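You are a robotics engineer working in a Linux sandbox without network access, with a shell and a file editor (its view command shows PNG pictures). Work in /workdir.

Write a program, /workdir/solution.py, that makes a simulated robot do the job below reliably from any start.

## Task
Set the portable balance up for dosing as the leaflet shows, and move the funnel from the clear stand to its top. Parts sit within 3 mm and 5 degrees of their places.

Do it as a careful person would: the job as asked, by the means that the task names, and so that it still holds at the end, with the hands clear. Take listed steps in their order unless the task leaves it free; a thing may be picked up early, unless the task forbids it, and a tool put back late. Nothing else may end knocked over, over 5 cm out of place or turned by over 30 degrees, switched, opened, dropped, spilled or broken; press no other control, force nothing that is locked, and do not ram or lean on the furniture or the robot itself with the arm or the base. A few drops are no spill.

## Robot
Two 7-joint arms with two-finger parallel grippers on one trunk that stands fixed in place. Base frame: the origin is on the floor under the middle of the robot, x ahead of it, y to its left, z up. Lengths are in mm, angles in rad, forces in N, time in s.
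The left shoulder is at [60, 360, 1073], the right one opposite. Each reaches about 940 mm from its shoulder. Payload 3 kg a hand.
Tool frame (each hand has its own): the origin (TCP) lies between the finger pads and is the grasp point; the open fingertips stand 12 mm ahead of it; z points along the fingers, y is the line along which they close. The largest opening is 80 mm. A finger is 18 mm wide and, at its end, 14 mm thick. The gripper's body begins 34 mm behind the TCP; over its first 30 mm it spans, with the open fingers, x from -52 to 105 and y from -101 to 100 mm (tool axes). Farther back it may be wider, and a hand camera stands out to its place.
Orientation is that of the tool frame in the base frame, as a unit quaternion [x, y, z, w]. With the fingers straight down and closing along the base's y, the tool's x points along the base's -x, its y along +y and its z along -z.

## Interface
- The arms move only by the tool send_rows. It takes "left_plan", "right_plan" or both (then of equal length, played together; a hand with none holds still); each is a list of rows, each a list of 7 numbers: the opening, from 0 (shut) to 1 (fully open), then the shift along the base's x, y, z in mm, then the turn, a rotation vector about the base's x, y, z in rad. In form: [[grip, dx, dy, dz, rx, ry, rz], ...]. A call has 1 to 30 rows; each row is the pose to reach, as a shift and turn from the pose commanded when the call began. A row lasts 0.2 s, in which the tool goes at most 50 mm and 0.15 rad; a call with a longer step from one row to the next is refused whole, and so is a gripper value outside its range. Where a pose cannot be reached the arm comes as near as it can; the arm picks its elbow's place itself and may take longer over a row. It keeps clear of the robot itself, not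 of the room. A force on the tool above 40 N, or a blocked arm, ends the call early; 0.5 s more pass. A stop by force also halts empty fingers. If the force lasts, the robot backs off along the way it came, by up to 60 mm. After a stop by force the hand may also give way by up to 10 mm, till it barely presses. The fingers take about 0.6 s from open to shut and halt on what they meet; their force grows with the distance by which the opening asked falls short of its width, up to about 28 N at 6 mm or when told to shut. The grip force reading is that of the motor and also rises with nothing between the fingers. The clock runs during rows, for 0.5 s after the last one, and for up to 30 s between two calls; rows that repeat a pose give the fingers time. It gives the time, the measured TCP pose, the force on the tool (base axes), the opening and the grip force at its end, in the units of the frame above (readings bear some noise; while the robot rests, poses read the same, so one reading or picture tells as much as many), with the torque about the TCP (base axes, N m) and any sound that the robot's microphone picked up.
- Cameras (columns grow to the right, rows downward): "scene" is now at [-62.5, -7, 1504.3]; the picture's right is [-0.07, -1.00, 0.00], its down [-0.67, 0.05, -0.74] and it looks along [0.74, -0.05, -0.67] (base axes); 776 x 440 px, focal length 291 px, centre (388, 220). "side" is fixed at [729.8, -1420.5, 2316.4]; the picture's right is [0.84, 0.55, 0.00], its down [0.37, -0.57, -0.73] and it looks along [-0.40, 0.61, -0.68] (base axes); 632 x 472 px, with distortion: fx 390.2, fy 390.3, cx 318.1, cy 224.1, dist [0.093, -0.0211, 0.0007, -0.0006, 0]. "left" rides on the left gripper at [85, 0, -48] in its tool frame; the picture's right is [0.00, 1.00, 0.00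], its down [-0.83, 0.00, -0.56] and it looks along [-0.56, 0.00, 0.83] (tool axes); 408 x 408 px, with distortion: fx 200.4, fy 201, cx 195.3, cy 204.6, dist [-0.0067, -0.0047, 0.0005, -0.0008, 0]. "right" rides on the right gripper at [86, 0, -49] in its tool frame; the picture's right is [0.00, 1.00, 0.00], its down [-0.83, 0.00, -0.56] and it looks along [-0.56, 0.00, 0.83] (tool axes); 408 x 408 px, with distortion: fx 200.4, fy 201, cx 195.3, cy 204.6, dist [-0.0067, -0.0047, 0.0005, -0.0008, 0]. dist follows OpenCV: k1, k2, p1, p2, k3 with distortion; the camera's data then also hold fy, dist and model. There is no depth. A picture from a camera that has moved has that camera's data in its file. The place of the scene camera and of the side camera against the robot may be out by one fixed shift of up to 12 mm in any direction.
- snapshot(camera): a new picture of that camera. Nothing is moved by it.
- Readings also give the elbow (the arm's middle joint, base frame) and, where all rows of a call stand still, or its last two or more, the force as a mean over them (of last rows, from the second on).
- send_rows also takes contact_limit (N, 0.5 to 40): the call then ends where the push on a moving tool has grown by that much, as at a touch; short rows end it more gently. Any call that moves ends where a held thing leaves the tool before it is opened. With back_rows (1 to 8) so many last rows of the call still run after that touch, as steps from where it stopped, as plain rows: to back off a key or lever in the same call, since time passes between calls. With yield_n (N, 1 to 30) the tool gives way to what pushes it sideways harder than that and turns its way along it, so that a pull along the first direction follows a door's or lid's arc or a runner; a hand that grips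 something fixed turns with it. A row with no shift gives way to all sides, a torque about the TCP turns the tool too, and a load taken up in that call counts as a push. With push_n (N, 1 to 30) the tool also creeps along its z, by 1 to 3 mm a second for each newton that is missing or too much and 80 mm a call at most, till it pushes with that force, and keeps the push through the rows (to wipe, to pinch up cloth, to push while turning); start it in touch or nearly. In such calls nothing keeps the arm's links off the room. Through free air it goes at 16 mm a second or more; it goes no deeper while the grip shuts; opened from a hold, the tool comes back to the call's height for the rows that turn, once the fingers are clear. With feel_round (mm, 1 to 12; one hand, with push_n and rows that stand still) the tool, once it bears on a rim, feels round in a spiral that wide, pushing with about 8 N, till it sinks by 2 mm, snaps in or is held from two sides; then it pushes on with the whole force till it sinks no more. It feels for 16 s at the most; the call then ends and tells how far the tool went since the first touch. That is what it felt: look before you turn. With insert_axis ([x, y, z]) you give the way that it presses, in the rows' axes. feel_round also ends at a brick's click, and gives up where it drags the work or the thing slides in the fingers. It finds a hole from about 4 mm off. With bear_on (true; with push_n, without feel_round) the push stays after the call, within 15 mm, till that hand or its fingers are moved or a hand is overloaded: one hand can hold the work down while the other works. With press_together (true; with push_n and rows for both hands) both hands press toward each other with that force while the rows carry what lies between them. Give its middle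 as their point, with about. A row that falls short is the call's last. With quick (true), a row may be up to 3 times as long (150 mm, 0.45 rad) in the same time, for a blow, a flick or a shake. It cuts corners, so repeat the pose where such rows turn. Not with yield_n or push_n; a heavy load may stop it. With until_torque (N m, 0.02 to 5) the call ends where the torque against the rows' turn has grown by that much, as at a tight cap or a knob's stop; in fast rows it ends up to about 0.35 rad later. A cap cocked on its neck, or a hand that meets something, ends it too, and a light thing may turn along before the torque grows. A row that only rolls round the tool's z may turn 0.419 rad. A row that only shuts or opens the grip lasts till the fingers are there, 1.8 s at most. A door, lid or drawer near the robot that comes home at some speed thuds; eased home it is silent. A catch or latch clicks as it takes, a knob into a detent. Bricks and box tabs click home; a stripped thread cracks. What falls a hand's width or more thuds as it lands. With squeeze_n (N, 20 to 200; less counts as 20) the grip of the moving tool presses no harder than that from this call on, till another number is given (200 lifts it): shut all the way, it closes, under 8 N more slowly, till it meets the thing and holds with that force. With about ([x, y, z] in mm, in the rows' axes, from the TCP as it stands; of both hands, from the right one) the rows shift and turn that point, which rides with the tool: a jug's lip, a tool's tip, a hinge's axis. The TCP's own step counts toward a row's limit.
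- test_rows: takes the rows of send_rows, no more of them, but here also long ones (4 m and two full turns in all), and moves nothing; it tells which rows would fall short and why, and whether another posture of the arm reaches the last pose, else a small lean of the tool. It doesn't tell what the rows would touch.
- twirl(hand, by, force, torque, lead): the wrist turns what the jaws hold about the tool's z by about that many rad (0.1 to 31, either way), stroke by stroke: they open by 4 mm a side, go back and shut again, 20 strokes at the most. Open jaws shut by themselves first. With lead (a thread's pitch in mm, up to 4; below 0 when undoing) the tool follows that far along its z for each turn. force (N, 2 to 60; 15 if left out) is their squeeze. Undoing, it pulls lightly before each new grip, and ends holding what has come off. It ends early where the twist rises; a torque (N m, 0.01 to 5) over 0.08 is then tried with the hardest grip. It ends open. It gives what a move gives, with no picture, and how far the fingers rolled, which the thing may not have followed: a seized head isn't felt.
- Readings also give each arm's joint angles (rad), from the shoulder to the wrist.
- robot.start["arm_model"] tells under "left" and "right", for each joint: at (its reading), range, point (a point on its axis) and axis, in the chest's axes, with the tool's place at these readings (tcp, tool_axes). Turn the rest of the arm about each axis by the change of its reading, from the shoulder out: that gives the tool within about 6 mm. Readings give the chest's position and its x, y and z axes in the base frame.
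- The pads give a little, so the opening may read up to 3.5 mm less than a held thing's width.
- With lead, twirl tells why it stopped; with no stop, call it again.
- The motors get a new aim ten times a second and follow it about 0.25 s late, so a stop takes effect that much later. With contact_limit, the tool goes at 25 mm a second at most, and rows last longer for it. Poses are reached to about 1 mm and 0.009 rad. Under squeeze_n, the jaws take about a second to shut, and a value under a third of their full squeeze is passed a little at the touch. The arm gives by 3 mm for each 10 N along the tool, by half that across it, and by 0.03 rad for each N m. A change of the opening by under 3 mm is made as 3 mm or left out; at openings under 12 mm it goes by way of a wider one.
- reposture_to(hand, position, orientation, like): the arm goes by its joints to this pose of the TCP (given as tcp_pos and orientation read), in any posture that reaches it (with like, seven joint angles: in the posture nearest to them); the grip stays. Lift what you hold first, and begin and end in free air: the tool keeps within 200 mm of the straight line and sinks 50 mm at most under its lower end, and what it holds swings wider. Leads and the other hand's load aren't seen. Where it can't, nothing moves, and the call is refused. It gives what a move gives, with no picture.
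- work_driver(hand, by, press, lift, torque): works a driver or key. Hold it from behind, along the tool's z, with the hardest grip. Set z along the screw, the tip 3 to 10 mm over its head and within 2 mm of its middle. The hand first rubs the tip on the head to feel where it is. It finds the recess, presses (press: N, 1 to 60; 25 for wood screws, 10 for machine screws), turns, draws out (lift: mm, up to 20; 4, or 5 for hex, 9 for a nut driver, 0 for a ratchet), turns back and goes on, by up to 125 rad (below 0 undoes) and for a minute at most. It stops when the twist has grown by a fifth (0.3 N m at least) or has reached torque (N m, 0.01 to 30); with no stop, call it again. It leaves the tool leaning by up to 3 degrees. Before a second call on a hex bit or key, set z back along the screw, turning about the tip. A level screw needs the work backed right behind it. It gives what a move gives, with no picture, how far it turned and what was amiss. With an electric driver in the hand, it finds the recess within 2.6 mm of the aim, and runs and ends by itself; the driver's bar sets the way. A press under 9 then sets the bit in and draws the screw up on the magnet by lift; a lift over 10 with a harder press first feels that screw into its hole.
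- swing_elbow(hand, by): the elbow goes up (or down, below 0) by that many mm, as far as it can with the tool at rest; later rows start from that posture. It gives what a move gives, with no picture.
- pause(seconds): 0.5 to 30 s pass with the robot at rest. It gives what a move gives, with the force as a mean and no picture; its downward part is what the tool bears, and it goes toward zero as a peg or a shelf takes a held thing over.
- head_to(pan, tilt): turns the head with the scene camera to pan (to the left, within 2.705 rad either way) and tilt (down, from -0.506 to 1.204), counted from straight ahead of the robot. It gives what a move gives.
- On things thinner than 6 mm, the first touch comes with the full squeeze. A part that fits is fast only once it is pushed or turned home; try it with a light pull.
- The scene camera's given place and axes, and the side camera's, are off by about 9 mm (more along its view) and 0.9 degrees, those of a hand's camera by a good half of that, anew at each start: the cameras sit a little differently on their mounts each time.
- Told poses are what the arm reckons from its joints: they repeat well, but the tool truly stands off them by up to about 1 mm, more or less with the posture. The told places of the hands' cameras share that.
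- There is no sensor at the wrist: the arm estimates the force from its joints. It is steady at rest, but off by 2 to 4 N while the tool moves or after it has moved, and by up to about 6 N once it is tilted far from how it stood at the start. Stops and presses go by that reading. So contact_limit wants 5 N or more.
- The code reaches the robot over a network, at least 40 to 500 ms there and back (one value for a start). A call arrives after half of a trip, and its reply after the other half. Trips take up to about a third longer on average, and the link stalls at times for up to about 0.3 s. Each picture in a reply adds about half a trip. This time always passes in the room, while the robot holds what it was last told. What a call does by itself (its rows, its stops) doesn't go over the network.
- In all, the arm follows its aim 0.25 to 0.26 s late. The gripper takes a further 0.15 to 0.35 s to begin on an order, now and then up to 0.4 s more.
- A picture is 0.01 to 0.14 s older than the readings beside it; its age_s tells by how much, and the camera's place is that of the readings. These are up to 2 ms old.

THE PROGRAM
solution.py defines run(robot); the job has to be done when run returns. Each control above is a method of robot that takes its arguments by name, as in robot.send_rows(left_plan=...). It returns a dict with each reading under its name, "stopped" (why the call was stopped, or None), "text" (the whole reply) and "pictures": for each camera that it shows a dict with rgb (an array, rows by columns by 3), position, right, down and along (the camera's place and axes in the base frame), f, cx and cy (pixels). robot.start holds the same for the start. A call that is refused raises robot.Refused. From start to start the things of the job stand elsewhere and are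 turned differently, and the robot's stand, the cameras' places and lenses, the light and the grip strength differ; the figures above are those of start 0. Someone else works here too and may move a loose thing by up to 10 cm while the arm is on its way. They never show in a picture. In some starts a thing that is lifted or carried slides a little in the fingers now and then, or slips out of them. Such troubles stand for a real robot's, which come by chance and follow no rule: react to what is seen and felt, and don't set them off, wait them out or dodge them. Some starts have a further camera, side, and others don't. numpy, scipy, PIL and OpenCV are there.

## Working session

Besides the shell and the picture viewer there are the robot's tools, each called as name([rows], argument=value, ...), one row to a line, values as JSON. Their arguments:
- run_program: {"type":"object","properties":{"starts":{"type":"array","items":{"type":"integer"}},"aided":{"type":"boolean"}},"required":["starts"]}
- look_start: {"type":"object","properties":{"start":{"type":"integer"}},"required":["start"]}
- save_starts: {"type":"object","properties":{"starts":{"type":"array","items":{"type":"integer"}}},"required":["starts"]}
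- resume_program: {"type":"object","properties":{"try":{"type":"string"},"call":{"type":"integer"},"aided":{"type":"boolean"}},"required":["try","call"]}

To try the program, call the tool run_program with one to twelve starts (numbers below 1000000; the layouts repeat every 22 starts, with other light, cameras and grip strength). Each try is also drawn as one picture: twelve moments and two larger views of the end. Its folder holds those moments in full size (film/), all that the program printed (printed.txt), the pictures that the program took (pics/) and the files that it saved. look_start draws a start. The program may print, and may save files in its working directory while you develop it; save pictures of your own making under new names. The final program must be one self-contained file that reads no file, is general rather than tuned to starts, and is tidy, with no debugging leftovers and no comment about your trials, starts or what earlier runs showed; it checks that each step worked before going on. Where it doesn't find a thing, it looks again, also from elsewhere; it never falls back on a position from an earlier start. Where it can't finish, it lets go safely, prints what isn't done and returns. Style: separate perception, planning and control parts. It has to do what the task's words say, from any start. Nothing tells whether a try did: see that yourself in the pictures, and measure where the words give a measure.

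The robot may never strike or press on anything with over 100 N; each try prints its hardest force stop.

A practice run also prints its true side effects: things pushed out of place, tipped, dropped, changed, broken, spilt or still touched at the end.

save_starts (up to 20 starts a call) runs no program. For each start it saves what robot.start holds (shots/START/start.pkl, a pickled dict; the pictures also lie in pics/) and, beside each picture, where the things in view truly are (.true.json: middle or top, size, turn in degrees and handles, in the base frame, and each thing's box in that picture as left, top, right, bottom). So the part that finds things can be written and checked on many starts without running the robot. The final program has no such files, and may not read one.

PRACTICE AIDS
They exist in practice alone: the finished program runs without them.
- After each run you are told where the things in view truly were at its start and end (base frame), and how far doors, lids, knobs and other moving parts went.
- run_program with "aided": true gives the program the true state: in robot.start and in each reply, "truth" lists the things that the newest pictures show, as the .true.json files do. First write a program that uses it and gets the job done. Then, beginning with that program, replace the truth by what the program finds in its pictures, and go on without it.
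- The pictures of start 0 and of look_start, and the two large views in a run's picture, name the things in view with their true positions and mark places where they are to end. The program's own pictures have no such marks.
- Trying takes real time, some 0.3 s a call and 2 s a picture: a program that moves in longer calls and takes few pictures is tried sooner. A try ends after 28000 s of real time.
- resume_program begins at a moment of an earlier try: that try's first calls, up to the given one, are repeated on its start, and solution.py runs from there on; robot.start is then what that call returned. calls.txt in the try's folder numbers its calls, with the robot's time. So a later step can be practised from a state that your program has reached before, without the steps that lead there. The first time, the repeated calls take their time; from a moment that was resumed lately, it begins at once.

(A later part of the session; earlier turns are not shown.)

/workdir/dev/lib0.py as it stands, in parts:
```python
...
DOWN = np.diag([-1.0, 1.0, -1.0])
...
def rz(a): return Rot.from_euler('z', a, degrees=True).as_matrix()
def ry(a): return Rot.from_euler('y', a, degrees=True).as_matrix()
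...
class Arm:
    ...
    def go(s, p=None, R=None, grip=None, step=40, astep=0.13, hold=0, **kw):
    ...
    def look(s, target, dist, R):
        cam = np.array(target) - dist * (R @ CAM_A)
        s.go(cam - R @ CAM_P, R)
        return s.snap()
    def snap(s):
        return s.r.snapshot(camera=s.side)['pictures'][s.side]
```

View /workdir/v/a.png

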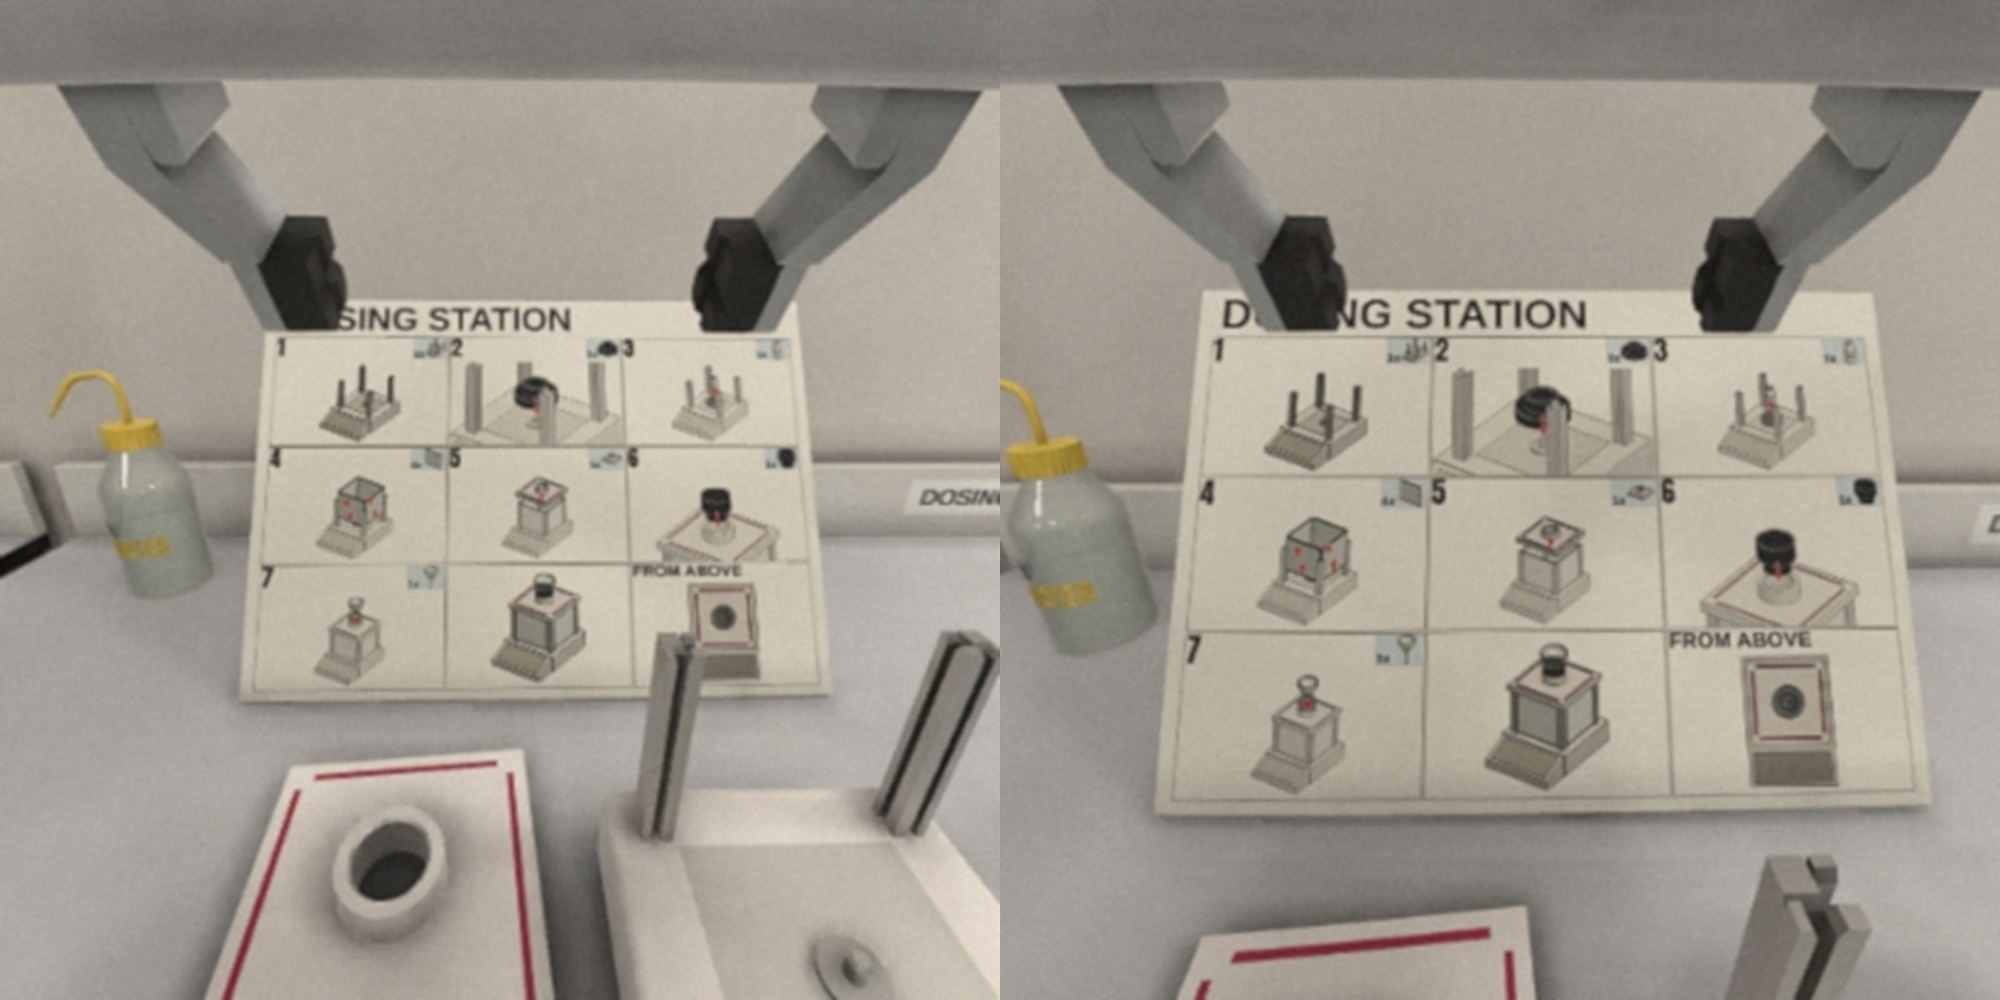

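```bash
cd /workdir; cat dev/lib0.py > solution.py; cat >> solution.py <<'EOF'
def run(robot):
    L, R = Arm(robot,'left'), Arm(robot,'right')
    R.go([520,-400,1050])
    L.go([600,67,1050])
    Rl = ry(-50) @ DOWN
    for y in (170,67,-40):
        L.go([930,y,1000], Rl); L.snap()
    Rl = ry(-35) @ DOWN
    for y in (-40,67,170):
        L.go([940,y,930], Rl); L.snap()
    L.go([800,100,1000], DOWN)
    # lid
    L.look([864,125,740],200,ry(15)@DOWN)
    L.look([864,125,740],230,ry(-10)@DOWN)
    # rack
    L.go([750,200,1000], DOWN)
    L.look([719,221,780],200,ry(30)@DOWN)
    L.look([719,221,780],200,DOWN)
    L.look([719,221,780],200,rz(-60)@DOWN)
    L.look([719,221,780],220,rz(-90)@ry(-20)@DOWN)
    L.go([750,100,1000], DOWN)
    # balance
    L.look([810,-50,870],160,ry(30)@DOWN)
    L.look([810,-50,870],160,DOWN)
    L.go([760,-50,900], DOWN); L.snap()
    L.go([760,0,900], DOWN); L.snap()
    L.go([870,0,900], DOWN); L.snap()
    L.go([870,-100,900], DOWN); L.snap()
    L.go([810,-50,900], rz(-90)@DOWN); L.snap()
    L.go([810,-50,1000], DOWN)
    L.go([520,300,1050])
    # right side
    R.go([620,-160,900]); 
    R.look([618,-160,740],130,DOWN)
    R.look([618,-160,740],130,ry(30)@DOWN)
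    R.look([618,-160,740],160,ry(-35)@DOWN)
    R.go([620,-250,900],DOWN)
    R.look([679,-326,760],130,DOWN)
    R.look([679,-326,760],130,ry(30)@DOWN)
    R.look([679,-326,760],160,ry(-35)@DOWN)
    R.go([750,-300,950],DOWN)
    R.look([853,-301,810],160,rz(16)@DOWN)
    R.look([853,-301,810],160,rz(16)@ry(30)@DOWN)
    R.go([750,-300,950],DOWN)
    R.look([853,-301,800],180,rz(16)@ry(-35)@DOWN)
    R.go([750,-300,950],DOWN)
    robot.snapshot(camera='scene')
EOF
```

```text
(no output)
```

run_program(starts=[0], aided=true)

```text
start 0: the program ran to its end; ended at 77 s after 69 calls; force stops 0; side effects: none; picture: runs/004_start0/film.png
truly, at the start (base frame, mm): black vial pan middle [618.0, -160.0, 738.0], turned -79.0 degrees; dosing vial middle [679.0, -326.0, 753.0], turned -109.0 degrees; glass pane middle [722.0, 281.0, 782.0], turned -3.0 degrees; glass pane middle [720.0, 241.0, 782.0], turned -3.0 degrees; glass pane middle [718.0, 201.0, 782.0], turned -3.0 degrees; glass pane middle [716.0, 161.0, 782.0], turned -3.0 degrees; shield lid middle [864.0, 125.0, 740.0], turned -85.0 degrees; black funnel cup middle [843.0, -267.0, 810.0], turned -74.0 degrees; powder funnel middle [862.0, -334.0, 795.0], turned -74.0 degrees; pane rack middle [719.0, 221.0, 739.0], turned -93.0 degrees; clear stand middle [853.0, -301.0, 767.0], turned -74.0 degrees; portable balance middle [780.0, -50.0, 798.0], turned -90.0 degrees
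truly, at the end (base frame, mm): black vial pan middle [618.0, -160.0, 738.0], turned -79.0 degrees; dosing vial middle [679.0, -326.0, 753.0], turned -109.0 degrees; glass pane middle [722.0, 281.0, 782.0], turned -3.0 degrees; glass pane middle [720.0, 241.0, 782.0], turned -3.0 degrees; glass pane middle [718.0, 201.0, 782.0], turned -3.0 degrees; glass pane middle [716.0, 161.0, 782.0], turned -3.0 degrees; shield lid middle [864.0, 125.0, 740.0], turned -85.0 degrees; black funnel cup middle [843.0, -267.0, 810.0], turned -74.0 degrees; powder funnel middle [862.0, -334.0, 795.0], turned -74.0 degrees; clear stand middle [853.0, -301.0, 767.0], turned -74.0 degrees; portable balance middle [780.0, -50.0, 798.0], turned -90.0 degrees; pane rack middle [719.0, 221.0, 739.0], turned -93.0 degrees
719.3 302.7 893. ] f [-1.  -1.4  2. ] w 80.0 stop None t 28.9 []
left go [ 750.  100. 1000.] -> [749.5 100.5 999.2] f [-1.4  1.5  0.9] w 80.0 stop None t 32.4 []
left go [847.9 -50.  944.8] -> [772.4  65.1 986. ] f [-0.5  0.1  1.5] w 80.0 stop None t 33.9 []
left go [805.4 -50.  953.7] -> [773.1  56.6 984.2] f [-0.4 -0.1  0.5] w 80.0 stop None t 35.0 []
left go [760. -50. 900.] -> [760.3 -31.5 913.6] f [ 0.3 -0.1  1.5] w 80.0 stop None t 36.7 []
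left go [760.   0. 900.] -> [7.595e+02 2.000e-01 8.993e+02] f [ 0.2 -1.2  1.3] w 80.0 stop None t 38.2 []
left go [870.   0. 900.] -> [782.7   1.1 899.6] f [ 0.7 -0.4  2.2] w 80.0 stop None t 39.7 []
left go [ 870. -100.  900.] -> [782.6   1.3 899.6] f [ 0.8 -0.1  1.6] w 80.0 stop None t 40.7 []
left go [810. -50. 900.] -> [ 7.823e+02 -2.000e-01  8.997e+02] f [-0.6  0.5  0.5] w 80.0 stop None t 41.8 []
left go [ 810.  -50. 1000.] -> [ 7.822e+02 -5.000e-01  9.019e+02] f [-1.5  0.3 -0.5] w 80.0 stop None t 42.9 []
left go [ 520.  300. 1050.] -> [ 520.   298.5 1049.5] f [-1.4  0.2  1.5] w 80.0 stop None t 47.1 []
right go [ 620. -160.  900.] -> [ 620.  -160.5  900.1] f [ 0.3  0.4 -1.5] w 80.0 stop None t 50.1 []
right go [ 630.3 -160.   798.9] -> [ 630.  -159.4  798.9] f [ 0.2 -0.5 -1.2] w 80.0 stop None t 52.1 []
right go [ 658.1 -160.   784.9] -> [ 658.6 -159.5  785.9] f [0.1 1.  2.3] w 80.0 stop None t 54.0 []
right go [ 566.2 -160.   806. ] -> [ 565.9 -160.1  805.9] f [ 1.4 -2.2 -0.9] w 80.0 stop None t 56.8 []
right go [ 620. -250.  900.] -> [ 620.4 -250.1  899.8] f [-1.2  0.4  0.3] w 80.0 stop None t 58.8 []
right go [ 691.3 -326.   818.9] -> [ 690.9 -325.7  818.4] f [ 0.2  0.1 -1.1] w 80.0 stop None t 60.3 []
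right go [ 719.1 -326.   804.9] -> [ 719.1 -325.8  805. ] f [-1.1 -0.3 -0.3] w 80.0 stop None t 62.1 []
right go [ 627.2 -326.   826. ] -> [ 627.2 -326.   825.8] f [ 1.8 -0.9 -1.1] w 80.0 stop None t 64.9 []
right go [ 750. -300.  950.] -> [ 749.7 -300.   949.7] f [ 1.6  0.1 -0.3] w 80.0 stop None t 66.8 []
right go [ 848.6 -302.3  893.7] -> [ 848.8 -302.7  894.3] f [ 0.  -1.2  0.1] w 80.0 stop None t 68.2 []
right go [ 889.4 -290.6  884.8] -> [ 852.9 -301.9  893. ] f [-0.9 -1.4  0.7] w 80.0 stop None t 69.5 []
right go [ 750. -300.  950.] -> [ 750.5 -299.8  949.8] f [0.5 0.  0.1] w 80.0 stop None t 72.2 []
right go [ 785.2 -320.4  873.1] -> [ 785.3 -320.7  873.1] f [ 2.  -1.3 -0.7] w 80.0 stop None t 74.2 []
right go [ 750. -300.  950.] -> [ 749.8 -299.7  949.5] f [ 1.  0. -1.] w 80.0 stop None t 76.3 []
```

```bash
cd /workdir; head -20 runs/004_start0/printed.txt; ls runs/004_start0/pics/*.png; cat > dev/mont.py <<'EOF'
import sys
from PIL import Image, ImageDraw
def mont(fs,out,cols=3,size=660,rot=True):
    rows=(len(fs)+cols-1)//cols
    W=Image.new('RGB',(size*cols,size*rows))
    for i,f in enumerate(fs):
        im=Image.open(f).convert('RGB')
        if rot and im.size[0]==im.size[1]: im=im.rotate(180)
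        im=im.resize((size,int(size*im.size[1]/im.size[0])),Image.BICUBIC)
        ImageDraw.Draw(im).text((4,4),f.split('/')[-1],fill=(255,255,0))
        W.paste(im,((i%cols)*size,(i//cols)*size))
    W.save(out)
if __name__=='__main__':
    mont(sys.argv[4:],sys.argv[1],int(sys.argv[2]),int(sys.argv[3]))
EOF
F=($(ls runs/004_start0/pics/*left.png)); python3 dev/mont.py v/a.png 3 640 ${F[@]:1:6}; python3 dev/mont.py v/b.png 3 640 ${F[@]:7:6};  python3 dev/mont.py v/c.png 3 640 ${F[@]:13:6}; F=($(ls runs/004_start0/pics/*right.png)); python3 dev/mont.py v/d.png 3 620 ${F[@]:1:9}
```

```text
right go [ 520. -400. 1050.] -> [ 519.8 -399.9 1050.1] f [-1.2  0.9 -1.6] w 80.0 stop None t 1.4 []
left go [ 600.   67. 1050.] -> [ 600.    66.6 1050.2] f [-0.5  0.   0.6] w 80.0 stop None t 3.3 []
left go [ 930.  170. 1000.] -> [929.5 170.9 999.8] f [ 0.1 -0.1 -0.7] w 80.0 stop None t 5.9 []
left go [ 930.   67. 1000.] -> [ 930.1   66.5 1000.4] f [-0.2  0.1 -0.1] w 80.0 stop None t 7.5 []
left go [ 930.  -40. 1000.] -> [928.5  32.  999.8] f [-0.3 -0.2 -1.1] w 80.0 stop None t 9.3 []
left go [940. -40. 930.] -> [928.2  31.7 998.9] f [ 0.1 -0.4 -0.6] w 80.0 stop None t 10.5 []
left go [940.  67. 930.] -> [928.2  36.1 990.8] f [ 0.1 -0.3  0.5] w 80.0 stop None t 11.7 []
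left go [940. 170. 930.] -> [939.6 169.8 930.4] f [ 1.4 -0.7 -0.2] w 80.0 stop None t 13.5 []
left go [ 800.  100. 1000.] -> [ 799.4  100.6 1000.6] f [ 0.7 -0.7  0. ] w 80.0 stop None t 15.6 []
left go [868.1 125.  859.8] -> [808.4 104.1 981.5] f [-0.4 -0.2  0.5] w 80.0 stop None t 16.7 []
left go [796.1 125.  871.8] -> [795.5 124.6 872.2] f [-0.9 -0.5  0.6] w 80.0 stop None t 18.5 []
left go [ 750.  200. 1000.] -> [749.9 199.7 999.1] f [ 1.  -0.7 -0.4] w 80.0 stop None t 20.2 []
left go [753.9 221.  894.7] -> [753.6 218.  910.7] f [0.4 0.  1.1] w 80.0 stop None t 22.0 []
left go [691.9 221.  896.8] -> [691.4 222.  896.8] f [ 0.2 -0.7  0. ] w 80.0 stop None t 24.0 []
left go [705.4 244.5 896.8] -> [705.8 243.9 896.6] f [-1.2 -0.2  0.8] w 80.0 stop None t 26.8 []
left go [719.  302.6 892.2] -> [719.3 302.7 893. ] f [-1.  -1.4  2. ] w 80.0 stop None t 28.9 []
left go [ 750.  100. 1000.] -> [749.5 100.5 999.2] f [-1.4  1.5  0.9] w 80.0 stop None t 32.4 []
left go [847.9 -50.  944.8] -> [772.4  65.1 986. ] f [-0.5  0.1  1.5] w 80.0 stop None t 33.9 []
left go [805.4 -50.  953.7] -> [773.1  56.6 984.2] f [-0.4 -0.1  0.5] w 80.0 stop None t 35.0 []
left go [760. -50. 900.] -> [760.3 -31.5 913.6] f [ 0.3 -0.1  1.5] w 80.0 stop None t 36.7 []
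runs/004_start0/pics/000_left.png
runs/004_start0/pics/000_right.png
runs/004_start0/pics/000_scene.png
runs/004_start0/pics/000_side.png
runs/004_start0/pics/005_left.png
runs/004_start0/pics/007_left.png
runs/004_start0/pics/009_left.png
runs/004_start0/pics/011_left.png
runs/004_start0/pics/014_left.png
runs/004_start0/pics/016_left.png
runs/004_start0/pics/019_left.png
runs/004_start0/pics/022_left.png
runs/004_start0/pics/026_left.png
runs/004_start0/pics/028_left.png
runs/004_start0/pics/030_left.png
runs/004_start0/pics/033_left.png
runs/004_start0/pics/037_left.png
runs/004_start0/pics/039_left.png
runs/004_start0/pics/041_left.png
runs/004_start0/pics/044_left.png
runs/004_start0/pics/046_left.png
runs/004_start0/pics/048_left.png
runs/004_start0/pics/050_left.png
runs/004_start0/pics/056_right.png
runs/004_start0/pics/059_right.png
runs/004_start0/pics/061_right.png
runs/004_start0/pics/065_right.png
runs/004_start0/pics/067_right.png
runs/004_start0/pics/070_right.png
runs/004_start0/pics/073_right.png
runs/004_start0/pics/075_right.png
runs/004_start0/pics/079_right.png
runs/004_start0/pics/081_scene.png
```

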